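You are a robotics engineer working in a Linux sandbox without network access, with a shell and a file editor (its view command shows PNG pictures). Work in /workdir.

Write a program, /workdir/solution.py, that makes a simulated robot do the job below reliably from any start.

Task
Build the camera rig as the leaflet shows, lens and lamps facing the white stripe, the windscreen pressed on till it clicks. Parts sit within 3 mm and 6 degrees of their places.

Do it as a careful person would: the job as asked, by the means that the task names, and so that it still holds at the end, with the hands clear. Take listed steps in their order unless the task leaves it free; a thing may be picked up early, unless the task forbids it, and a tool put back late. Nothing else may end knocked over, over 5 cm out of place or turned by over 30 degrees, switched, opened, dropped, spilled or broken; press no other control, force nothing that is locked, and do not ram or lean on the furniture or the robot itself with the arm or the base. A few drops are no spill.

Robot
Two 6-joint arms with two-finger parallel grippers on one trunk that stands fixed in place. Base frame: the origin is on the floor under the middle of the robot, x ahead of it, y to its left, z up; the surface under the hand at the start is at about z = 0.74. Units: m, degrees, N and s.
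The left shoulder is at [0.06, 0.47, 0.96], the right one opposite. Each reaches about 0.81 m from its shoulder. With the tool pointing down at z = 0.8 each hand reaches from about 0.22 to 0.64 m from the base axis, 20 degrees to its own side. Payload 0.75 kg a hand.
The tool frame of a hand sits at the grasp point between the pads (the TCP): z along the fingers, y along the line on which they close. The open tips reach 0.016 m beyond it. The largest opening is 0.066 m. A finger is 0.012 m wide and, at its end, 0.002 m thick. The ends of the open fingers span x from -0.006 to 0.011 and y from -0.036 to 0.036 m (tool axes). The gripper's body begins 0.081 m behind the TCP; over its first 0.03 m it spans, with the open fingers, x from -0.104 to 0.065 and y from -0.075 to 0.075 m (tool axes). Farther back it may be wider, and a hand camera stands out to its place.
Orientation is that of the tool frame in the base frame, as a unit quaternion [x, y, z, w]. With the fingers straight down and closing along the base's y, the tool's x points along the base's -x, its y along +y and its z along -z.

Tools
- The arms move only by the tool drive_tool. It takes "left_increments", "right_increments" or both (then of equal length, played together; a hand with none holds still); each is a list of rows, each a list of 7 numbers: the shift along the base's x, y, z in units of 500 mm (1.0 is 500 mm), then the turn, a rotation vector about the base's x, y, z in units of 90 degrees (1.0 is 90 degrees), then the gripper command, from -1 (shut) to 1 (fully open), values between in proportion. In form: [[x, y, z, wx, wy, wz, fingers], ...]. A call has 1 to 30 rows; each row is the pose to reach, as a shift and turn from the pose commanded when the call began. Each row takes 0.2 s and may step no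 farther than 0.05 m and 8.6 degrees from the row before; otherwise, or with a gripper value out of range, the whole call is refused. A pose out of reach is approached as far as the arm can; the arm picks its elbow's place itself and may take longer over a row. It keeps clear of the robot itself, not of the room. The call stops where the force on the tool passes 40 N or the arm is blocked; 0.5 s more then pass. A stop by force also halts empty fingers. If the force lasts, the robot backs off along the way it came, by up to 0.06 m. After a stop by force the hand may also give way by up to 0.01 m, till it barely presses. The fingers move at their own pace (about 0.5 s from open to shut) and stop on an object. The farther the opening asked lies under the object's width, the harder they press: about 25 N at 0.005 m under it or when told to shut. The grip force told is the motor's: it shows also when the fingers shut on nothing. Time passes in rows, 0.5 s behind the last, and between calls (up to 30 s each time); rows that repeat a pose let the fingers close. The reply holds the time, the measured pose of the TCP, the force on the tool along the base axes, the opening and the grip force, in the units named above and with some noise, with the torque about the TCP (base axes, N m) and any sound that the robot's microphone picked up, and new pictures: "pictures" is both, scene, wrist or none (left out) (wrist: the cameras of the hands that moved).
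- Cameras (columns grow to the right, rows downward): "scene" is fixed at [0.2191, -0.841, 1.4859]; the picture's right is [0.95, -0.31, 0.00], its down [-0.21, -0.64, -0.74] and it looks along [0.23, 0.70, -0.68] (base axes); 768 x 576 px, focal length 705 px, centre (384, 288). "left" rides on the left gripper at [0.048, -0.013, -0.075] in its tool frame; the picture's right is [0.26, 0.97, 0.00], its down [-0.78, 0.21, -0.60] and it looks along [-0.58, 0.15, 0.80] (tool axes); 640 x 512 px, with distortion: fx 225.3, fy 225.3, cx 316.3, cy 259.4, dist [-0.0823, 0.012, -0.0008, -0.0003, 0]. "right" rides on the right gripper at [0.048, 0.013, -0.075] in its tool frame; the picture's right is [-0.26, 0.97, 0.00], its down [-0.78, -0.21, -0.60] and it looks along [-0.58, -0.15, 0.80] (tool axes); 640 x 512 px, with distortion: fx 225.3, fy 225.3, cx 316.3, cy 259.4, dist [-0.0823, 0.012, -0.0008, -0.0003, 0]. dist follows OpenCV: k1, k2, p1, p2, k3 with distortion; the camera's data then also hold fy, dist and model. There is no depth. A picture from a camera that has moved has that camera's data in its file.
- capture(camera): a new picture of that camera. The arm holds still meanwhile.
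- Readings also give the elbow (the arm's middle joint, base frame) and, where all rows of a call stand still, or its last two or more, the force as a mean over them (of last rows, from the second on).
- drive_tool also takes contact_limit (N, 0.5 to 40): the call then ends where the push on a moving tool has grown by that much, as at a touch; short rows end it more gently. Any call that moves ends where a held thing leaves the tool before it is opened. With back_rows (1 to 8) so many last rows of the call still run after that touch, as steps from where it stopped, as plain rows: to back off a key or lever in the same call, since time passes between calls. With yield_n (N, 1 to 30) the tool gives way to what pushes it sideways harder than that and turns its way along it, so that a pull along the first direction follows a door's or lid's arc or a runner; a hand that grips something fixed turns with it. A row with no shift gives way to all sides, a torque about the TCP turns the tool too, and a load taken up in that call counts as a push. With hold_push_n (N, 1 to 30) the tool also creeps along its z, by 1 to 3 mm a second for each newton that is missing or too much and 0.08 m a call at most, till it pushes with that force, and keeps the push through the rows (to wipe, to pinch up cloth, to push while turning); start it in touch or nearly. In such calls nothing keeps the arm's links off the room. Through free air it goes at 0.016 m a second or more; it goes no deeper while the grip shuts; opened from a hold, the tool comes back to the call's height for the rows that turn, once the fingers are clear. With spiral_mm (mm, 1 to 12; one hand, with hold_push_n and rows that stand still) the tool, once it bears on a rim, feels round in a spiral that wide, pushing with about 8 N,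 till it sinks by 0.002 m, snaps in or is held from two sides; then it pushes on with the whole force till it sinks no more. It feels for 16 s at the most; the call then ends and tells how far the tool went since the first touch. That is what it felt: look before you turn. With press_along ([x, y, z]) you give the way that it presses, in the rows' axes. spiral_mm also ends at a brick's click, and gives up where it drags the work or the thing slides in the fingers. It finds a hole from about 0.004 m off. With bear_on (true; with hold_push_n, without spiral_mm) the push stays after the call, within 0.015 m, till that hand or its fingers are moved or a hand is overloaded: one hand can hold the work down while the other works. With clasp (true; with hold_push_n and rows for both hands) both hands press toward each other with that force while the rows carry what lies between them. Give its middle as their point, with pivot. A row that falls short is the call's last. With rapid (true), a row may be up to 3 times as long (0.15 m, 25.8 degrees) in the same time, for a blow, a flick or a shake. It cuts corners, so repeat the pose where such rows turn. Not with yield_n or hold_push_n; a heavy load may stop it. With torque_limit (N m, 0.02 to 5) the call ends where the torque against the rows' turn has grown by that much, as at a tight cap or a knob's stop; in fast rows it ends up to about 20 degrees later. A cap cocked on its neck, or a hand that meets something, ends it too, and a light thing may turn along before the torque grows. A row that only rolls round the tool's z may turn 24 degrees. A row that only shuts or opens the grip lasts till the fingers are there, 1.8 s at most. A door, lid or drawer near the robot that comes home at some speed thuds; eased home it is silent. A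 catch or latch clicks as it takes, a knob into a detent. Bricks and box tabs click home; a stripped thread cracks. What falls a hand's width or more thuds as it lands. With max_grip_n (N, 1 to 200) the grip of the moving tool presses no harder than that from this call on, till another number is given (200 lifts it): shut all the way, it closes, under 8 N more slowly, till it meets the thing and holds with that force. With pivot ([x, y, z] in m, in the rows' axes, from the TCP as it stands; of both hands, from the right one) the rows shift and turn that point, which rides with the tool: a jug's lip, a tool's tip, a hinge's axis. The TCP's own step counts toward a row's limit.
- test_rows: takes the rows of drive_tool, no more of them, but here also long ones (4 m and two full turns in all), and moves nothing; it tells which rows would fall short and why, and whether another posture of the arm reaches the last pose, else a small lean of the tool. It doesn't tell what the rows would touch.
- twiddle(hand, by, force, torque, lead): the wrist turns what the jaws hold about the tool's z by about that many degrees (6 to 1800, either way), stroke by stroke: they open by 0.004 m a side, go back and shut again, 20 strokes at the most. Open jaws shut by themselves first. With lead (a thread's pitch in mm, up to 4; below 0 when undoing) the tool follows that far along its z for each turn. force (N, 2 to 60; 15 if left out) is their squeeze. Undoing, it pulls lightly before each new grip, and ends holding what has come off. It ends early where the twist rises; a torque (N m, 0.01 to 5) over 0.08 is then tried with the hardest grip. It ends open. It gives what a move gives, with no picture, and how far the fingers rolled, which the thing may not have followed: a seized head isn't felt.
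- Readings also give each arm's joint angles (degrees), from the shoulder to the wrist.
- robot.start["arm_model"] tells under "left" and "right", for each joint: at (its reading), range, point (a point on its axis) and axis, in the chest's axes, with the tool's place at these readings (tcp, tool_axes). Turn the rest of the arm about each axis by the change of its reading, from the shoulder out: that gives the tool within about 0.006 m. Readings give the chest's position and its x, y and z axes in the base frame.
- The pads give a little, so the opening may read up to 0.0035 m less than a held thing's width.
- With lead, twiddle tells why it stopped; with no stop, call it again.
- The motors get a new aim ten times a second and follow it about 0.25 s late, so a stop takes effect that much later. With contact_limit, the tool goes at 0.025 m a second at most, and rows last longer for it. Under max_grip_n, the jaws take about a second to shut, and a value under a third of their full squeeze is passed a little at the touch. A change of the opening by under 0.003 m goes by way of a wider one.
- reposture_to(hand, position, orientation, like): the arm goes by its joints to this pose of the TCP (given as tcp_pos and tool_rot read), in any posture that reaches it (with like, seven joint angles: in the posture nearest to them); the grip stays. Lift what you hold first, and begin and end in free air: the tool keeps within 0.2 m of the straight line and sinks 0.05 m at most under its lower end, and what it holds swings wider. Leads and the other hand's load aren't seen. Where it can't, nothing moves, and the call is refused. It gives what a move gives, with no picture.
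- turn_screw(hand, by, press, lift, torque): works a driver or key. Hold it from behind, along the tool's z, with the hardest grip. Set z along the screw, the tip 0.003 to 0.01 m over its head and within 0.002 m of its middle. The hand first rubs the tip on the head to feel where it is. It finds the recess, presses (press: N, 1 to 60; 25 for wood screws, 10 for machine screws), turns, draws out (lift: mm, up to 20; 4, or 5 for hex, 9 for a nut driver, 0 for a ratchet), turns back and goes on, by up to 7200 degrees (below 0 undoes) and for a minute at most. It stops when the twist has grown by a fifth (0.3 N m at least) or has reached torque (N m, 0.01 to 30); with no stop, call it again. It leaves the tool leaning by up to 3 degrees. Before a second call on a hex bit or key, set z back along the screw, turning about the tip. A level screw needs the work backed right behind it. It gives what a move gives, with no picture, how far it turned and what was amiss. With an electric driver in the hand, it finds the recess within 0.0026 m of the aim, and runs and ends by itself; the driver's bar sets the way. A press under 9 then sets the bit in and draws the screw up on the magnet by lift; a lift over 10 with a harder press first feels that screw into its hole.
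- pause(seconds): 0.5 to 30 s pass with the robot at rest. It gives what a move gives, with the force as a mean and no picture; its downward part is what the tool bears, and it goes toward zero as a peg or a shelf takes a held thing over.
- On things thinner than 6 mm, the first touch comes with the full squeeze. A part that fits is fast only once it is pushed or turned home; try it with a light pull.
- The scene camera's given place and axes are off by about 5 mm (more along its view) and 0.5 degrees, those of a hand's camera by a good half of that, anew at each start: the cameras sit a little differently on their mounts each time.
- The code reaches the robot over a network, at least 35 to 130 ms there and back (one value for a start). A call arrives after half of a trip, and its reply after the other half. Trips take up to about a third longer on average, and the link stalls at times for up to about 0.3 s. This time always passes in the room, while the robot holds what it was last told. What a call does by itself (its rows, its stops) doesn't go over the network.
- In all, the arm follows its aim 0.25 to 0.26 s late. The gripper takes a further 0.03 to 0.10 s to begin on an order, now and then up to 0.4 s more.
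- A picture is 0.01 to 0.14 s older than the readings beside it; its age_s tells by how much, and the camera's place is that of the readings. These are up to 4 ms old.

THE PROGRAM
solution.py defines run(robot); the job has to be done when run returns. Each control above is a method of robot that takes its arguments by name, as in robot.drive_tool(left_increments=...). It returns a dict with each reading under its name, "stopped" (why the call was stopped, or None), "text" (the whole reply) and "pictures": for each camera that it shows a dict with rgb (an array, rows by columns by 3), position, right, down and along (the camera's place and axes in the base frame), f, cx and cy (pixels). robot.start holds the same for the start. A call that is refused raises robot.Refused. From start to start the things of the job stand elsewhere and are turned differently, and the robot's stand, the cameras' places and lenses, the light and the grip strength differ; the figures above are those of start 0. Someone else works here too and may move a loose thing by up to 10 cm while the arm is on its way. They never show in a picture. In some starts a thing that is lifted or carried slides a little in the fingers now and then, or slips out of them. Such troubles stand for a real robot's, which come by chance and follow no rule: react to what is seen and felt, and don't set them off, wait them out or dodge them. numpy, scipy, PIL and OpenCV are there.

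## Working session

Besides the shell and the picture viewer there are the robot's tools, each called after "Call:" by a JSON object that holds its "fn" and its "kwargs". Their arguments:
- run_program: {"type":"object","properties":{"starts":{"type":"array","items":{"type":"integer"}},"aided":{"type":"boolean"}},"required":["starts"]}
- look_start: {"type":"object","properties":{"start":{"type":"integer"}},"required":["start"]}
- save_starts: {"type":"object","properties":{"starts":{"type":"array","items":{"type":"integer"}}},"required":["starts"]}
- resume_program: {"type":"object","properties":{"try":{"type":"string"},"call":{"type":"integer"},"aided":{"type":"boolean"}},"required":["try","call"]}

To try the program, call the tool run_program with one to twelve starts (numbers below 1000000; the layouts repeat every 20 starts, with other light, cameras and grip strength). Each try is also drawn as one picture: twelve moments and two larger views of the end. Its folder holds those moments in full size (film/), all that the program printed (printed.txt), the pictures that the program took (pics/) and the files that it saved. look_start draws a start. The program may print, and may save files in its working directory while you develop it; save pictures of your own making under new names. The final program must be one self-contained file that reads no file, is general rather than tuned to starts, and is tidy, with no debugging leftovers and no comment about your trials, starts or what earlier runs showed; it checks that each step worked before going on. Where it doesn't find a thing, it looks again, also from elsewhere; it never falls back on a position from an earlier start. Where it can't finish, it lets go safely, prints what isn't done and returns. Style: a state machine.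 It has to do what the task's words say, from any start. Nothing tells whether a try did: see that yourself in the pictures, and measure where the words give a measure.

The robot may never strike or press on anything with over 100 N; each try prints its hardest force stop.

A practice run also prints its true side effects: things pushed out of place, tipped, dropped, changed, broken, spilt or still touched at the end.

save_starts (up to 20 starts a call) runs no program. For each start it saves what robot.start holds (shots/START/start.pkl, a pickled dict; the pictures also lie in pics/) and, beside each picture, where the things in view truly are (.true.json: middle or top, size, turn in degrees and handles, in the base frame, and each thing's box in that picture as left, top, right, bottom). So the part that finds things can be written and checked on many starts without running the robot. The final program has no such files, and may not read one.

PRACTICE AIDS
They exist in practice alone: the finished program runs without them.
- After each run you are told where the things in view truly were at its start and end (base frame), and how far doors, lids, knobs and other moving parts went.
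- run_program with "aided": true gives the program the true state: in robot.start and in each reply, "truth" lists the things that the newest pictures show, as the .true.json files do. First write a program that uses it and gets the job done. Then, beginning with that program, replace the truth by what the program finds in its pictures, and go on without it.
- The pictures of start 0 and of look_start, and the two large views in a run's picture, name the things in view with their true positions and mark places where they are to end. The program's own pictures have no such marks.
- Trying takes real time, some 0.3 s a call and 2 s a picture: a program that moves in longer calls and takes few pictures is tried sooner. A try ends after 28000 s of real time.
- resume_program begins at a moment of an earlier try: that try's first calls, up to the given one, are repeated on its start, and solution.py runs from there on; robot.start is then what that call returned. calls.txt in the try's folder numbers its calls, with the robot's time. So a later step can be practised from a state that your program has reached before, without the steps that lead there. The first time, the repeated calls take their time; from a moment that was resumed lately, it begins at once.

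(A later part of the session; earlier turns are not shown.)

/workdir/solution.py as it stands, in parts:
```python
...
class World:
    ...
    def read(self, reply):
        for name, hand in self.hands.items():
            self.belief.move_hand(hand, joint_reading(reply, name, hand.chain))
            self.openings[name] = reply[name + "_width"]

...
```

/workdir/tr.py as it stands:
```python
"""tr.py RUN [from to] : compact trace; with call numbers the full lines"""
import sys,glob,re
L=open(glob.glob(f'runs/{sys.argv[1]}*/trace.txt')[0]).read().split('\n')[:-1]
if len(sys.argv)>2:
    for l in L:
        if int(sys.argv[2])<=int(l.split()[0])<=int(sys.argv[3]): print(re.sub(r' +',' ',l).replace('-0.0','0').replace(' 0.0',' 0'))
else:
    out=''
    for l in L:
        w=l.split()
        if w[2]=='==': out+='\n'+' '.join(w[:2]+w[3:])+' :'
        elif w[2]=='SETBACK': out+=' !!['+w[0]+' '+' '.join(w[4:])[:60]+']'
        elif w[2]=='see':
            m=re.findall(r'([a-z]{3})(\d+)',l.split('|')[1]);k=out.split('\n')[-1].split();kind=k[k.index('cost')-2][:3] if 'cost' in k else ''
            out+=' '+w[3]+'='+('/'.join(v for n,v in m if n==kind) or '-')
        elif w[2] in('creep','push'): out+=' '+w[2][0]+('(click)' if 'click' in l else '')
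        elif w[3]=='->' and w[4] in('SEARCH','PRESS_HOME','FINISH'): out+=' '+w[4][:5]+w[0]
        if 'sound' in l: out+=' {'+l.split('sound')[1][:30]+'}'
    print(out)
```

```bash
cd /workdir && ls && wc -l src/*
```

```text
after.sh
build.py
camT.pkl
devhooks.py
devlog.py
dims.py
e1.py
e10.py
e11.py
e12.py
e13.py
e14.py
e15.py
e16.py
e17.py
e18.py
e19.py
e2.py
e20.py
e21.py
e3.py
e4.py
e5.py
e6.py
e7.py
e8.py
e9.py
ed.py
exp1.py
exp2.py
exp3.py
exp4.py
exp_common.py
fing.py
fit0.py
fit1.pkl
fit1.py
fit2.py
j1.py
j10.py
j2.py
j3.py
j4.py
j5.py
j6.py
j7.py
j8.py
j9.py
jc.py
js.py
jt.py
k1.py
kin.py
ld.py
lib.py
mem.py
mem2.py
mont.py
mv.py
o1.py
o2.py
p1.py
p2.py
p3.py
p4.py
p5.py
pics
rp.py
rp2.py
runs
s1.py
shapes0.py
shots
smoke.py
solution.py
src
src_014b
src_015
src_017
src_018
src_019
src_020
src_021
start0
sv.py
sv2.py
sv3.py
sv4.py
t1.py
t10.py
t11.py
t12.py
t13.py
t2.py
t20.py
t3.py
t4.py
t5.py
t6.py
t7.py
t8.py
t9.py
tones.pkl
tr.py
tv.py
u1.py
u2.py
u3.py
u4.py
u5.py
u6.py
u7.py
v
vis0.py
w1.py
w2.py
w3.py
w4.py
w5.py
w6.py
w7.py
w8.py
x1.py
x2.py
x3.py
x4.py
x5.py
x6.py
x7.py
run 017: 12 parallel starts -> OOM (4 GB sandbox); use <=6 starts a call. 104,109,112,114,116,119 built
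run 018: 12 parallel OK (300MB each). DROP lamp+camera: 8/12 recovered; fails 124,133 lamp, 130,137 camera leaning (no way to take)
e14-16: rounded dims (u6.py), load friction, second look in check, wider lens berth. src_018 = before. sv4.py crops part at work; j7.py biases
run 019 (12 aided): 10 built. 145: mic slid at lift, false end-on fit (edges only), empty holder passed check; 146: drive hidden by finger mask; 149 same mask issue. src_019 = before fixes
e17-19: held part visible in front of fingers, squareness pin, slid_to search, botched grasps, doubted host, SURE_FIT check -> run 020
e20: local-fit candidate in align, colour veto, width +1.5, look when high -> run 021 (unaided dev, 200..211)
   194 src/a_geometry.py
   314 src/b_shapes.py
   220 src/c_view.py
   175 src/d_belief.py
   212 src/e_world.py
   365 src/f_finder.py
   431 src/g_planner.py
   162 src/h_arms.py
   587 src/i_job.py
  2660 total
```

```bash
cd /workdir && cat build.py && cat src/i_job.py
```

```text
"""build.py [dev] : concatenates src/*.py into lib.py (importable) and solution.py"""
import glob,sys
def source(): return ''.join(open(f).read() for f in sorted(glob.glob('/workdir/src/[a-z]_*.py')))
if __name__=='__main__':
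    s=source(); open('/workdir/lib.py','w').write(s)
    if len(sys.argv)>1:
        if sys.argv[1]=='dev': s+='\n\n'+open('/workdir/devhooks.py').read()+'\n'+'\n'.join(sys.argv[2:])+'\n'
        open('/workdir/solution.py','w').write(s)


# ---------------------------------------------------------------- the job

# Poses of the left hand for the first look round (x, y, z, heading, tilt); the right hand mirrors them.
PARKED = (0.30, 0.50, 1.05, 0, 10)
LOOK_ROUND = (PARKED, (0.48, 0.30, 0.95, 25, -30), (0.37, 0.18, 0.94, -20, -17), (0.41, 0.26, 0.96, -22, 17),
              (0.56, 0.20, 0.95, -7, 33))
SEARCH_POINTS = np.array([(x, y, TABLE_Z) for y in (0.44, 0.22, 0.0, -0.22, -0.44) for x in (0.33, 0.6)])
BESIDE = np.array([[0, 0], [0, 0], [0, 1.2], [0, -1.2], [1.2, 0], [-1.2, 0]]) * MM     # aims of the tries at a mouth
MOST_SETBACKS = 15      # for one step
MOST_STUMBLES = 3       # for one grasp


class State(enum.Enum):
    SURVEY = enum.auto()
    CHOOSE = enum.auto()
    SEARCH = enum.auto()
    APPROACH = enum.auto()
    GRASP = enum.auto()
    CARRY = enum.auto()
    SET_DOWN = enum.auto()
    INSERT = enum.auto()
    PRESS_HOME = enum.auto()
    CHECK = enum.auto()
    INSPECT = enum.auto()
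    RECOVER = enum.auto()
    FINISH = enum.auto()
    DONE = enum.auto()


def least_gap(shape, place, seat):
    """The twist from a seat to a place in the seat's axes, less the turn that leaves the shape alike; and that turn."""
    local, period = inv(seat) @ place, 2 * np.pi / shape.symmetry if shape.symmetry else 1e-9
    alike = pose(rot_z(period * np.round(np.arctan2(local[1, 0] - local[0, 1], local[0, 0] + local[1, 1]) / period)))
    return gap(local @ inv(alike), np.eye(4)), alike


def squared(shape, T):
    """A part's pose in the tool's axes once the pads have turned it square."""
    closing = T[1, :3] * (np.abs(T[1, :3]) == np.abs(T[1, :3]).max() if shape.symmetry else [1, 1, 0])
    axis, pads = T[:3, :3] @ unit(closing), pose(p=PAD)
    return pads @ pose(turn(unit(np.cross(axis, [0, 1, 0])) * np.arccos(min(axis[1], 1)))) @ inv(pads) @ T


class Job:
    """The state machine: each state is the method of its name and gives the next state."""

    def __init__(self, robot):
        self.robot, self.world = robot, World(robot.start)
        self.belief, self.planner, self.driver = self.world.belief, Planner(self.world), Driver(robot, self.world)
        self.lenient = Planner(self.world, margin=-0.5 * MM, grace=3 * MM)
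        self.built, self.setbacks = {}, collections.Counter()
        self.name = "left"                      # the hand at work
        self.step = self.part = self.way = None
        self.origin = self.first_hold = None    # where the part in the hand was taken up, and how it sat then
        self.held_width = self.held_share = 0   # its width, and the share of its edges that the last picture met
        self.only_moving = False                # whether that part goes to a stop whatever its grasp
        self.stumbles = 0                       # setbacks since it was taken up
        self.views, self.lost_at, self.unchecked, self.doubted = [], None, [], set()
        self.clicked = self.inspected = False

    def run(self):
        """A setback, a refused call or a fit that breaks down leads to recovery."""
        state = State.SURVEY
        while state is not State.DONE:
            try:
                state = getattr(self, state.name.lower())()
            except (Setback, self.robot.Refused, ValueError) as setback:
                print(f"{self.step.name if self.step else 'look round'}: {setback}")
                state = State.DONE if state is State.FINISH else State.RECOVER

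    # ---- what is at hand

    @property
    def hand(self):
        return self.world.hands[self.name]

    @property
    def holding(self):
        return self.part is not None and self.part.parent is self.hand

    @property
    def host(self):
        return self.built[self.step.host]

    @property
    def seat(self):
        return self.host.place() @ self.step.seat

    @property
    def slipped_out(self):
        return self.world.openings[self.name] < max(self.held_width - 4 * MM, 0.6 * self.held_width)

    @property
    def held_square(self):
        return norm(gap(squared(self.part.shape, self.part.T), self.part.T)[3:]) < 7 * DEG

    @property
    def next_step(self):
        return next((step for step in STEPS if step.name not in self.built), None)

    @property
    def can_go_on(self):
        return self.next_step is None or not self.world.lacking("base", "leaflet") and self.loose(self.next_step.kind)

    def loose(self, kind=None):
        return [body for body in self.world.bodies if body.kind in GRIPS and kind in (None, body.kind)
                and body not in self.built.values()]

    # ---- looking

    def see(self, reply, doubtful=(), calibrate=False):
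        """Takes in the picture of the hand at work."""
        view = self.world.view(self.name, reply["pictures"][self.name], calibrate)
        self.world.observe(view, doubtful)
        return view

    def see_scene(self):
        self.keep(self.world.view("scene", self.robot.capture(camera="scene")["pictures"]["scene"]))
        self.world.observe(self.views[-1])

    def look_at(self, point):
        """Looks at a point from a side that the kept views don't show. Gives the view, or None if no hand can."""
        lookout = self.planner.lookout(point, [view.camera.place()[:3, 3] for view in self.views])
        if lookout is None:
            return None
        self.driver.arms[lookout[0]].opening = FULL_OPENING
        self.keep(self.see(self.travel(*lookout, look=True)))
        return self.views[-1]

    def absent(self, body):
        """Whether looks from two more sides bear out that a thing isn't where it should be."""
        in_sight = False
        self.doubted.discard(body)
        for view in filter(None, (self.look_at(body.middle()) for _ in range(2))):
            if view.confirms(body):
                return False
            in_sight |= body in view.shares
        self.world.missed.discard(body)
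        return in_sight

    def scan(self, point):
        """Looks at a point once more, and adds the missing things that the last views show and a new one bears out."""
        self.look_at(point)
        if len(self.views) < 2:
            return
        known, views = set(self.world.bodies), registered(self.views[-3:])
        find_in_racks(self.world, views)
        if not self.world.lacking("base"):
            self.find_in_seats(views)
            for kind in self.world.lacking(*GRIPS):
                mouths = [(self.built[step.host].place() @ step.seat, step.depth * MM) for step in STEPS
                          if step.kind == kind and step.host in self.built and step.name not in self.built]
                find_fallen(self.world, views, kind, point, mouths)
        take_stock(self.world, self.views[-3:])
        for part in self.loose():
            if part not in known and self.absent(part):
                self.world.remove(part)
        self.unchecked += [part for part in self.loose() if part not in known]

    def find_in_seats(self, views):
        hosts = dict(self.built, base=self.world.of_kind("base")[0])
        for step in STEPS:
            if step.name not in hosts and step.host in hosts and self.world.lacking(step.kind):
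                part = adopt(self.world, views, step.kind, step.seat, spread(1.0, 1.5), hosts[step.host], SURE_FIT)
                hosts.update({step.name: part} if part else {})

    def keep(self, view):
        """Keeps a view for later, with the camera's place as it is now."""
        if view.camera.parent is not None:
            view.camera = self.belief.snapshot(view.camera)
        self.views.append(view)
        if self.step and len(self.views) > 3:
            self.views[-4].maps.clear()

    def forget_views(self):
        for view in self.views:
            if view.camera not in self.world.cameras.values():
                self.belief.remove(view.camera)
        self.views = []

    def lose(self, body, view=None):
        """Gives up a thing's place; a picture that should have shown it may show where it is now."""
        middle = body.middle()
        self.setbacks[self.step] += 1
        self.world.remove(body)
        beneath = relief(self.world, grid_around(middle, 0.04, GRID_STEP)).max()
        self.lost_at = np.r_[middle[:2], min(beneath, middle[2])]
        self.built = {name: part for name, part in self.built.items() if part in self.world.bodies}
        self.part = None
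        if view:
            self.keep(view)
        return State.SEARCH

    # ---- moving

    def posted(self, name, x, y, z, heading, tilt):
        chain = self.world.hands[name].chain
        return chain.inverse(pose(aimed(-chain.sign * heading * DEG, tilt * DEG), (x, -chain.sign * y, z)))

    def travel(self, name, goal, look=False):
        """Takes an arm to the joint readings, clear of all things; the other arm is parked first."""
        for other in HANDS:
            if other != name:
                self.park(other)
        self.name = name
        return self.follow_route(name, goal, look)

    def follow_route(self, name, goal, look=False):
        path = self.planner.route(name, goal, self.driver.arms[name].opening or self.world.openings[name],
                                  self.part if self.holding else None)
        if path is None:
            raise Setback("no clear way")
        return self.driver.travel({name: path}, look)

    def park(self, name):
        goal = self.posted(name, *PARKED)
        if np.abs(self.world.hands[name].q - goal).max() > 5 * DEG:
            self.follow_route(name, goal)

    def reading(self, name, tool):
        return self.driver.arms[name].readings([tool])[0]

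    def back_off(self, look=False):
        return self.driver.glide(self.name, [backed(self.hand.place(), STANDOFF)], look, 20 * MM)

    # ---- the part in the hand

    def push(self, force, look=False):
        """Pushes the part down with a force; with none, relaxes the arm."""
        return self.driver.push(self.name, -force * UP, self.part.T[:3, 3], look)

    def lower(self, distance, stride):
        """Lowers the part for as long as it follows, with a light push where it sticks. Tells whether it got so far."""
        def height():
            return self.part.place()[2, 3]

        goal = height() - distance
        while height() > goal:
            before, way = height(), min(stride, height() - goal + 2 * MM)
            self.driver.slide(self.name, [shifted(self.hand.place(), -way * UP)])
            if height() > max(goal, before - max(way / 2, 1 * MM)):
                self.push(3)
            if height() > before - 1 * MM:
                break
        return height() <= goal

    def let_go(self):
        """Relaxes the arm, opens the fingers, draws them back and looks at the part."""
        part = self.part
        self.push(0)
        self.belief.attach(part, self.host if self.way.seats else None)
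        self.belief.loosen(part, spread(1.0, 2.0))
        if self.way.seats:
            miss, alike = least_gap(part.shape, part.place(), self.seat)
            drop = max(miss[2], 0) / 2
            doubt = spread(1.0, 1.0, 1.5 + drop / MM, 2.0, 2.0, 2.0)
            self.belief.reset(part, shifted(self.step.seat, drop * UP) @ alike, doubt)
            self.allow_for_play()
        self.driver.grip(self.name, self.world.openings[self.name] + LET_GO_BY + 2 * MM)
        return self.see(self.back_off(look=True), doubtful=[part])

    def put_down(self):
        """Lowers the part onto whatever is under it, and lets go."""
        self.way.seats = False
        with contextlib.suppress(Setback):
            self.lower(self.part.middle()[2] - TABLE_Z, 10 * MM)
        self.let_go()

    def allow_for_play(self):
        """The parts under the seat may have rocked in their pockets."""
        body = self.host
        while body.parent is not None:
            self.belief.loosen(body, spread(0.2, 0.2, 0.05, 0.7, 0.7, 0.7))
            body = body.parent

    def see_held(self, reply, as_planned=True):
        """Takes in a picture with the part in the hand, where it may have slid between the pads."""
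        if self.slipped_out:
            raise Setback("the part has slipped out")
        part, before = self.part, self.part.T
        self.belief.loosen(part, spread(1.5, 0.2, 1.5, 0.5, 3.0, 0.5))
        view = self.see(reply)
        if view.shares.get(part, 0) < max(self.held_share - 0.06, SURE_FIT):
            T = slid_to(self.world, view, part, [before, self.first_hold])
            if T is not None:
                self.belief.reset(part, T, spread(2.0, 0.6, 2.0, 1.0, 3.0, 1.0))
                self.world.track(view, part)
        if not view.confirms(part):
            raise Setback("can't see how the part sits in the hand")
        self.held_share = view.shares[part]
        if self.held_square:
            self.belief.pin(part, squared(part.shape, part.T), spread(99, 99, 99, 0.5, 99, 0.5))
        if (np.abs(gap(part.T, before)) < spread(1.0, 1.5)).all():
            self.belief.pin(part, before, spread(0.5, 0.7))
        if as_planned and (np.abs(gap(part.T, inv(self.way.tool))) > spread(5.0, 7.0)).any():
            raise Setback("the part has slid in the fingers")

    def take_back(self):
        """Turns the part's way round, to where it was taken up; its grasp and its seat are in doubt from now on."""
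        if self.way.seats:
            self.world.botched.append((self.part.kind, self.way.tool, self.way.width))
            self.doubted.add(self.host)
        self.way, self.only_moving = dataclasses.replace(self.way, target=self.origin, seats=False), True

    def aim(self, height, beside=(0, 0)):
        """The tool's pose that has the part's foot a height over its seat."""
        alike = least_gap(self.part.shape, self.part.place(), self.seat)[1]
        return self.seat @ pose(p=(*beside, height)) @ alike @ inv(self.part.T)

    def miss(self):
        """How the part lies against its seat."""
        return least_gap(self.part.shape, self.part.place(), self.seat)[0]

    def creep_to(self, height, beside=(0, 0), look=False, slack=1.2):
        sigma = spread(0.3, 0.3, slack, 0.7, 0.7, 0.6 if self.part.shape.symmetry else 5.0)
        return self.driver.creep(self.name, self.aim(height, beside), self.part.T[:3, 3], -UP, sigma, look)

    def accept(self, part):
        """Counts the step as done if the part sits in its seat."""
        miss, alike = least_gap(part.shape, part.place(), self.seat)
        if (np.abs(miss) > spread(3.0, 3.0, 3.5, 6, 6, 6)).any() or part.kind == "windscreen" and not self.clicked:
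            return False
        self.belief.attach(part, self.host)
        part.T = part.T @ inv(alike)
        self.belief.pin(part, self.step.seat, spread(0.4, 0.4, 0.4, 0.6, 0.6, 1.2))
        self.built[self.step.name] = part
        return True

    # ---- states

    def survey(self):
        """Looks round with both hands and finds the things."""
        reply = self.robot.start
        for number, post in enumerate((None,) + LOOK_ROUND):
            if post:
                reply = self.driver.travel({name: [self.posted(name, *post)] for name in HANDS}, look=True)
            for name in HANDS:
                view = self.world.view(name, reply["pictures"][name], calibrate=number < 3)
                self.keep(view)
                if self.world.lacking("base"):
                    find_base(self.world, view)
                self.world.observe(view)
            if post is PARKED:
                self.see_scene()
        take_stock(self.world, self.views)
        self.forget_views()
        self.world.missed.clear()
        self.unchecked, self.step = self.loose(), self.next_step
        return State.SEARCH

    def choose(self):
        """Clears up doubts about the things, then picks the next step, its part and the way to take it."""
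        self.part, self.step = None, self.next_step
        if self.setbacks[self.step] > MOST_SETBACKS:
            return State.FINISH
        for body in self.world.bodies:
            if body in self.world.missed | self.doubted and self.absent(body):
                return self.lose(body)
        if self.step is None:
            return State.FINISH if self.inspected else State.INSPECT
        if self.lost_at is not None or not self.can_go_on:
            return State.SEARCH
        self.forget_views()
        self.built["base"], = self.world.of_kind("base")
        parts = self.loose(self.step.kind)
        if any(map(self.accept, parts)):
            return State.CHOOSE
        self.only_moving = True
        while self.unchecked:
            self.part = self.unchecked.pop()
            self.way = self.part in self.loose() and self.planner.rescue(self.part, self.built["base"])
            if self.way:
                return State.APPROACH
        self.only_moving = False
        parts = [part for part in parts if overlaps(part.shape, self.seat, [part])] or parts
        ways = {part: self.planner.pick(part, self.seat, self.step) or self.lenient.pick(part, self.seat, self.step)
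                or self.planner.shift(part) or self.lenient.shift(part) for part in parts}
        self.way = cheapest(ways.values())
        if self.way is None:
            self.lose(parts[0])
            raise Setback("no way to take the part")
        self.part = next(part for part, way in ways.items() if way is self.way)
        return State.APPROACH

    def search(self):
        """Looks for what is missing: around where it was, then all over."""
        points = SEARCH_POINTS
        if self.lost_at is not None:
            below = np.r_[self.lost_at[:2], TABLE_Z]
            points = [self.lost_at, self.lost_at, below, below, *points[np.argsort(norm(points - below))]]
        self.lost_at = None
        for point in points:
            if self.world.lacking("base", "leaflet", *GRIPS):
                self.scan(point)
        if not self.can_go_on:
            self.forget_views()
            self.setbacks[self.step] += MOST_SETBACKS // 3
            raise Setback("the part isn't to be seen")
        return State.CHOOSE

    def approach(self):
        """Brings the open fingers round the part, with a look from afar and one from close by."""
        part, way = self.part, self.way
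        self.driver.arms[way.hand].opening = min(way.width + OPEN_BY, FULL_OPENING)
        reply = self.travel(way.hand, self.reading(way.hand, backed(part.place() @ way.tool, STANDOFF)), look=True)
        self.belief.loosen(part, spread(2.0, 2.0, 0.3, 0.3, 0.3, 3.0))
        view = self.see(reply, doubtful=[part], calibrate=True)
        other_way = turned_over(self.world, view, part)
        if other_way is not None:
            self.belief.attach(part, None)
            self.belief.reset(part, other_way, spread(1.5, 1.5))
            self.world.track(view, part)
            raise Setback("the part lies the other way round")
        if not view.confirms(part):
            return self.lose(part, view)
        if self.world.missed and not self.setbacks[self.step]:
            raise Setback("something nearby may have moved")
        tool = part.place() @ way.tool
        view = self.see(self.driver.glide(way.hand, [backed(tool, STANDOFF - 8 * MM), backed(tool, 12 * MM)], True))
        if not view.confirms(part):
            return self.lose(part, self.see(self.back_off(look=True)))
        for _ in range(3):
            tool = part.place() @ way.tool
            self.driver.creep(way.hand, tool, PAD, tool[:3, 2], spread(0.5, 0.5, 0.8, 1.0, 1.0, 1.0))
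            if (np.abs(gap(inv(tool) @ self.hand.place(), np.eye(4))) < spread(1.8, 1.2, 1.8, 2.0, 3.0, 2.0)).all():
                break
        return State.GRASP

    def grasp(self):
        """Shuts the fingers, checks the width, lifts the part and looks at how it sits."""
        part, self.origin, self.stumbles = self.part, self.part.place(), 0
        self.driver.grip(self.name, 0)
        self.held_width = self.world.openings[self.name]
        narrowest = min(grip[1] for grip in GRIPS[part.kind]) * MM
        if not max(narrowest - 4.5 * MM, narrowest / 4) < self.held_width < self.way.width + 1.5 * MM:
            self.belief.loosen(part, spread(3.0, 3.0, 0.5, 1.0, 1.0, 8.0))
            self.driver.grip(self.name, self.way.width + OPEN_BY)
            raise Setback("the fingers missed the part")
        self.belief.attach(part, self.hand)
        self.first_hold, self.held_share, T = part.T, 1.0, squared(part.shape, part.T)
        centred = shifted(T, [0, -apply(T @ self.way.tool, PAD)[1], 0])
        self.belief.reset(part, centred, spread(1.0, 0.7, 1.0, 0.7, 1.5, 0.7))
        self.see_held(self.driver.glide(self.name, [shifted(self.hand.place(), LIFT * UP)], look=True), False)
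        return State.CARRY

    def carry(self):
        """Plans anew for the grasp as it is, and carries the part over its seat or its stop."""
        part = self.part
        self.way.tool, self.held_share = inv(part.T), 1.0
        if not self.only_moving:
            grasp = {self.name: Grasps(self.way.tool[None], np.array([self.held_width]), np.zeros(1))}
            way = (self.lenient.onward if self.held_square else self.lenient.stop)(part, grasp, self.seat, self.step)
            self.setbacks[self.step] += way is None or way.seats < self.way.seats
            if way is None and self.way.seats:
                self.take_back()
            self.way = way or self.way
        tool = shifted(self.way.target, (HOVER + self.way.seats * self.step.depth * MM) * UP) @ self.way.tool
        reply = self.travel(self.name, self.reading(self.name, tool), look=True)
        if self.way.seats:
            self.allow_for_play()
        self.see_held(reply)
        if self.way.seats and self.host in self.world.missed:
            self.take_back()
            raise Setback("the seat isn't where it was")
        return State.INSERT if self.way.seats else State.SET_DOWN

    def set_down(self):
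        """Leaves the part on the table."""
        part = self.part
        self.setbacks[self.step] += 1
        self.driver.slide(self.name, [shifted(self.way.target, h * UP) @ inv(part.T) for h in (12 * MM, -2 * MM)])
        self.push(1.5)
        view = self.let_go()
        if not view.confirms(part):
            return self.lose(part, view)
        if (np.abs(gap(resting(part, TABLE_Z), part.place())) < spread(5.0, 6.0)).all():
            self.belief.pin(part, resting(part, TABLE_Z), RESTING * [100, 100, 2, 2, 2, 100])
        return State.CHOOSE

    def insert(self):
        """Lines the part up over the mouth by sight and lets it in; from the rim it looks and tries again."""
        depth = self.step.depth * MM
        inside = max(depth - 6 * MM, depth / 2)
        self.driver.heard_click = False
        self.see_held(self.driver.glide(self.name, [self.aim(depth + 10 * MM)], look=True, pace=10 * MM))
        self.see_held(self.creep_to(depth + 5 * MM, look=True))
        for beside in BESIDE * (1 + self.setbacks[self.step] % 3 / 2):
            for height in (3.5, 3.0, 2.5):
                miss = self.miss() - np.r_[beside, np.zeros(4)]
                if norm(miss[:2]) < 0.8 * MM and norm(miss[3:]) < 2.5 * DEG and miss[2] < depth + 7 * MM:
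                    break
                self.creep_to(min(miss[2], depth + height * MM), beside)
            self.creep_to(inside - 1.5 * MM, beside, slack=0.8)
            if self.miss()[2] > inside:
                self.push(3)
            if self.miss()[2] < depth - 2 * MM and self.lower(self.miss()[2] - inside, 5 * MM):
                return State.PRESS_HOME
            self.allow_for_play()
            self.see_held(self.push(0, look=True))
            if self.miss()[2] < inside:
                return State.PRESS_HOME
            self.see_held(self.driver.glide(self.name, [self.aim(depth + 5 * MM)], look=True))
        raise Setback("the part won't go in")

    def press_home(self):
        """Slides the part down to its seat; the windscreen is pressed on till it clicks."""
        self.lower(self.miss()[2] - 2 * MM, 14 * MM)
        if self.step.kind != "windscreen":
            if self.miss()[2] > 4 * MM:
                self.push(7)
            if self.miss()[2] > 6 * MM:
                self.see_held(self.push(0, look=True))
            return State.CHECK
        for force in (7, 12, 17, 22):
            if not self.driver.heard_click and self.miss()[2] > -4 * MM:
                self.push(force)
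        self.clicked = self.driver.heard_click
        if not self.clicked:
            self.stumbles += MOST_STUMBLES
            raise Setback("no click")
        return State.CHECK

    def check(self):
        """Lets go and makes sure by sight, from more sides where one leaves doubt, that the part sits in its place."""
        part, view = self.part, self.let_go()
        self.keep(view)
        if view.shares.get(part, 0) < SURE_FIT and self.absent(part):
            return self.lose(part)
        for _ in range(2):
            if self.accept(part):
                return State.CHOOSE
            self.belief.loosen(part, spread(1.0, 1.0, 3.0, 2.0, 2.0, 2.0))
            self.look_at(part.middle())
        self.belief.attach(part, None)
        if not self.accept(part):
            raise Setback("the part isn't in its place")
        return State.CHOOSE

    def inspect(self):
        """Looks at the whole rig once more, with the hands out of the way."""
        for name in HANDS:
            self.park(name)
        self.see_scene()
        self.inspected = True
        return State.CHOOSE

    def recover(self):
        """Gets the hand clear after a setback, and goes on unless there were too many."""
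        self.setbacks[self.step] += 1
        if self.holding and self.slipped_out:
            self.lose(self.part)
            self.driver.grip(self.name, FULL_OPENING)
        if self.setbacks[self.step] > MOST_SETBACKS + 2:
            return State.FINISH
        self.stumbles += 1
        if self.holding and self.stumbles > 2 * MOST_STUMBLES + 1:
            self.put_down()
        if self.holding:
            over_seat = self.way.seats and norm(self.miss()[:2]) < 10 * MM
            sunk = max(self.step.depth * MM - self.miss()[2], 0) if over_seat else 0
            self.push(0)
            with contextlib.suppress(Setback):
                self.driver.glide(self.name, [shifted(self.hand.place(), (HOVER + sunk) * UP)])
            if self.stumbles > MOST_STUMBLES or self.setbacks[self.step] > MOST_SETBACKS:
                self.take_back()
            return State.RECOVER if self.slipped_out else State.CARRY
        if self.planner.arm_clearance(self.name, self.hand.place()[None], self.hand.q[None], FULL_OPENING) < AMPLE:
            with contextlib.suppress(Setback):
                self.back_off()
        return State.CHOOSE

    def finish(self):
        """Tells what isn't done, puts down what is held and draws the hands clear."""
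        undone = [step.name for step in STEPS if step.name not in self.built]
        print("Not done: " + ", ".join(undone) if undone else "The rig is built.")
        if self.holding:
            self.put_down()
        for name in HANDS:
            with contextlib.suppress(Setback):
                self.park(name)
        return State.DONE


def run(robot):
    Job(robot).run()
```

```bash
cd /workdir && cat devhooks.py && cat after.sh && python build.py dev "MAX_CLOCK=1700" && python -c "import ast;ast.parse(open('solution.py').read())" && awk 'length>120' src/*.py | head
```

```text
import pickle, time, traceback
U = np.repeat([1e3, 1 / DEG], 3)
class Logged:
    def __init__(self, robot):
        self._r = robot; self.Refused = robot.Refused; self.start = robot.start; self.log = []; self.count = {}; self._t = time.time()
        self.n = 0; self.clock = 0
        self._add('start', {}, robot.start)
    def _add(self, name, kw, r):
        d = dict(r); d['pictures'] = {}
        for c, p in (r.get('pictures') or {}).items():
            d['pictures'][c] = {k: v for k, v in p.items() if k != 'rgb'}
            d['pictures'][c]['n'] = self.count[c] = self.count.get(c, -1) + 1
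            p['n'] = self.count[c]
        self.clock = r.get('clock', self.clock)
        self.log.append(dict(call=name, kw=kw, reply=d, t=time.time() - self._t))
    def __getattr__(self, name):
        def f(**kw):
            self.n += 1
            try: r = getattr(self._r, name)(**kw)
            except self.Refused as e:
                self.log.append(dict(call=name, kw=kw, refused=str(e))); raise
            self._add(name, kw, r); return r
        return f
def f1(v): return ' '.join('%.1f' % x for x in v)
STOP_AFTER = None; MAX_CLOCK = 1500; TRACE = []
def hook(job, robot):
    def note(*a): TRACE.append('%d %.0f ' % (robot.n, robot.clock) + ' '.join(map(str, a)))
    for st in State:
        n = st.name.lower()
        if hasattr(job, n):
            def wrapped(f=getattr(job, n), n=n):
                if robot.clock > MAX_CLOCK or STOP_AFTER in job.built and n == 'choose': return State.DONE
                try: r = f()
                except Setback as e: note('SETBACK', n, e); raise
                if n == 'choose' and job.part: note('==', job.step.name, job.part.kind, job.way.hand, 'cost %.1f' % job.way.cost, 'seats' if job.way.seats else 'stop', 'lean %.0f>%.0f' % tuple(np.arccos(-(T @ job.way.tool)[2, 2]) / DEG for T in (job.part.place(), job.way.target)), 'w %.0f' % (job.way.width * 1e3))
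                else: note(n, '->', r.name)
                return r
            setattr(job, n, wrapped)
    def status():
        if job.part is None or job.part not in job.world.bodies or not job.way: return ''
        if job.holding and job.way.seats and norm(job.miss()[:3]) < .1: return 'miss ' + f1(job.miss() * U)
        if job.holding: return 'inhand ' + f1(gap(job.part.T, inv(job.way.tool)) * U)
        if job.step and job.part.parent is job.built.get(job.step.host, 0): return 'seat ' + f1(job.miss() * U)
        return 'tool ' + f1(gap(inv(job.part.place() @ job.way.tool) @ job.hand.place(), np.eye(4)) * U)
    play = job.driver.play
    def played(commands, look=False, **kw):
        import sys
        try: r = play(commands, look, **kw)
        finally: robot.log[-1]['lead'] = {n: (a.lead.copy(), a.play.copy()) for n, a in job.driver.arms.items()}
        snd = ['sound ' + r['heard']] if r.get('heard') else []
        note(' ', sys._getframe(2 if DROP else 1).f_code.co_name, max(map(len, commands.values())), status(), '| F', f1(r[job.name + '_ft_force']), 'w %.1f' % (r[job.name + '_width'] * 1e3), *snd)
        return r
    job.driver.play = played
    see = job.see
    def seen(reply, *a, **kw):
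        v = see(reply, *a, **kw)
        note('    see', job.name[0] + str(reply['pictures'][job.name].get('n')), status(), '|', ' '.join('%s%d' % (b.kind[:3], 100 * s) for b, s in v.shares.items() if b is job.part or s < .4 or job.step and b is job.built.get(job.step.host)))
        if ON_SEE: ON_SEE(job, v, robot)
        return v
    job.see = seen
    if DROP: dropper(job, robot, note)
def dropper(job, robot, note):
    import sys
    rng = np.random.default_rng(int(abs(robot.start['left_tcp_pos'][0]) * 1e4 + abs(robot.start['pictures']['scene']['position'][0]) * 1e6))
    todo = [s.name for s in STEPS if (rng.random() < DROP if isinstance(DROP, float) else s.name in DROP or s.kind in DROP)] * TIMES
    play = job.driver.play
    def played(commands, look=False, **kw):
        callers = [sys._getframe(i).f_code.co_name for i in range(1, 6)]
        if job.holding and job.step.name in todo and 'carry' in callers and list(commands) == [job.name]:
            todo.remove(job.step.name); arm = job.driver.arms[job.name]; path = commands[job.name]
            k = int(rng.integers(1, min(len(path), 24) + 1)); path = path[np.arange(k + 6).clip(0, min(k, len(path) - 1))]
            rows = arm.rows(path)
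            for r in rows[k - 1:k + 2]: r[6] = min(2 * (job.held_width + .008) / FULL_OPENING - 1, 1)
            reply = robot.drive_tool(pictures='none', **{job.name + '_increments': rows}); job.world.read(reply)
            arm.lead, arm.play = np.zeros((2, 6)); note('DROP', job.part.kind, f1(job.part.middle() * 1e3), reply.get('heard'))
            raise Setback('DROP')
        return play(commands, look, **kw)
    job.driver.play = played
    finish = job.finish; skipped = {s.name for s in STEPS if ONLY and s.kind not in ONLY}
    Job.next_step = property(lambda self: next((s for s in STEPS if s.name not in self.built and s.name not in skipped), None))
    def finished():
        if job.step is None or job.holding: return finish()
        gone = {job.step.name}
        for s in STEPS:
            if s.name in gone or s.host in gone: gone.add(s.name); skipped.add(s.name)
        STOCK[job.step.kind] -= bool(job.world.lacking(job.step.kind))
        note('SETBACK', 'x', 'GIVEN UP', *gone); print('GIVEN UP', job.step.name)
        return State.CHOOSE
    job.finish = finished
ON_SEE = None; DROP = None; TIMES = 1; ONLY = None
def run(robot):
    robot = Logged(robot)
    job = Job(robot); hook(job, robot)
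    try: job.run()
    except Exception: print(traceback.format_exc()[-900:])
    finally:
        print('clock %.0f calls %d real %.0f cpu %.0f mem %d' % (robot.clock, robot.n, time.time() - robot._t, time.process_time(), __import__('resource').getrusage(0).ru_maxrss // 1024), dict((k.name if k else k, v) for k, v in job.setbacks.items() if v))
        pickle.dump(robot.log, open('log.pkl', 'wb')); open('trace.txt', 'w').write('\n'.join(TRACE) + '\n')
    return job
_print = print
def print(*a):
    if not str(a[0]).endswith('DROP'): _print(*(str(x)[:900 if 'Traceback' in str(x) else 200 if str(x)[0] == '{' else 70] for x in a))
#!/bin/bash
# after.sh : copies solution.py into the newest run's folders and prints their compact traces
cd /workdir; n=$(ls runs | sort | tail -1 | cut -c1-3)
for d in runs/${n}_*; do [ -f $d/prog.py ] || cp solution.py $d/prog.py; echo "## $d"; [ "$1" = q ] || python tr.py $(basename $d); done
```

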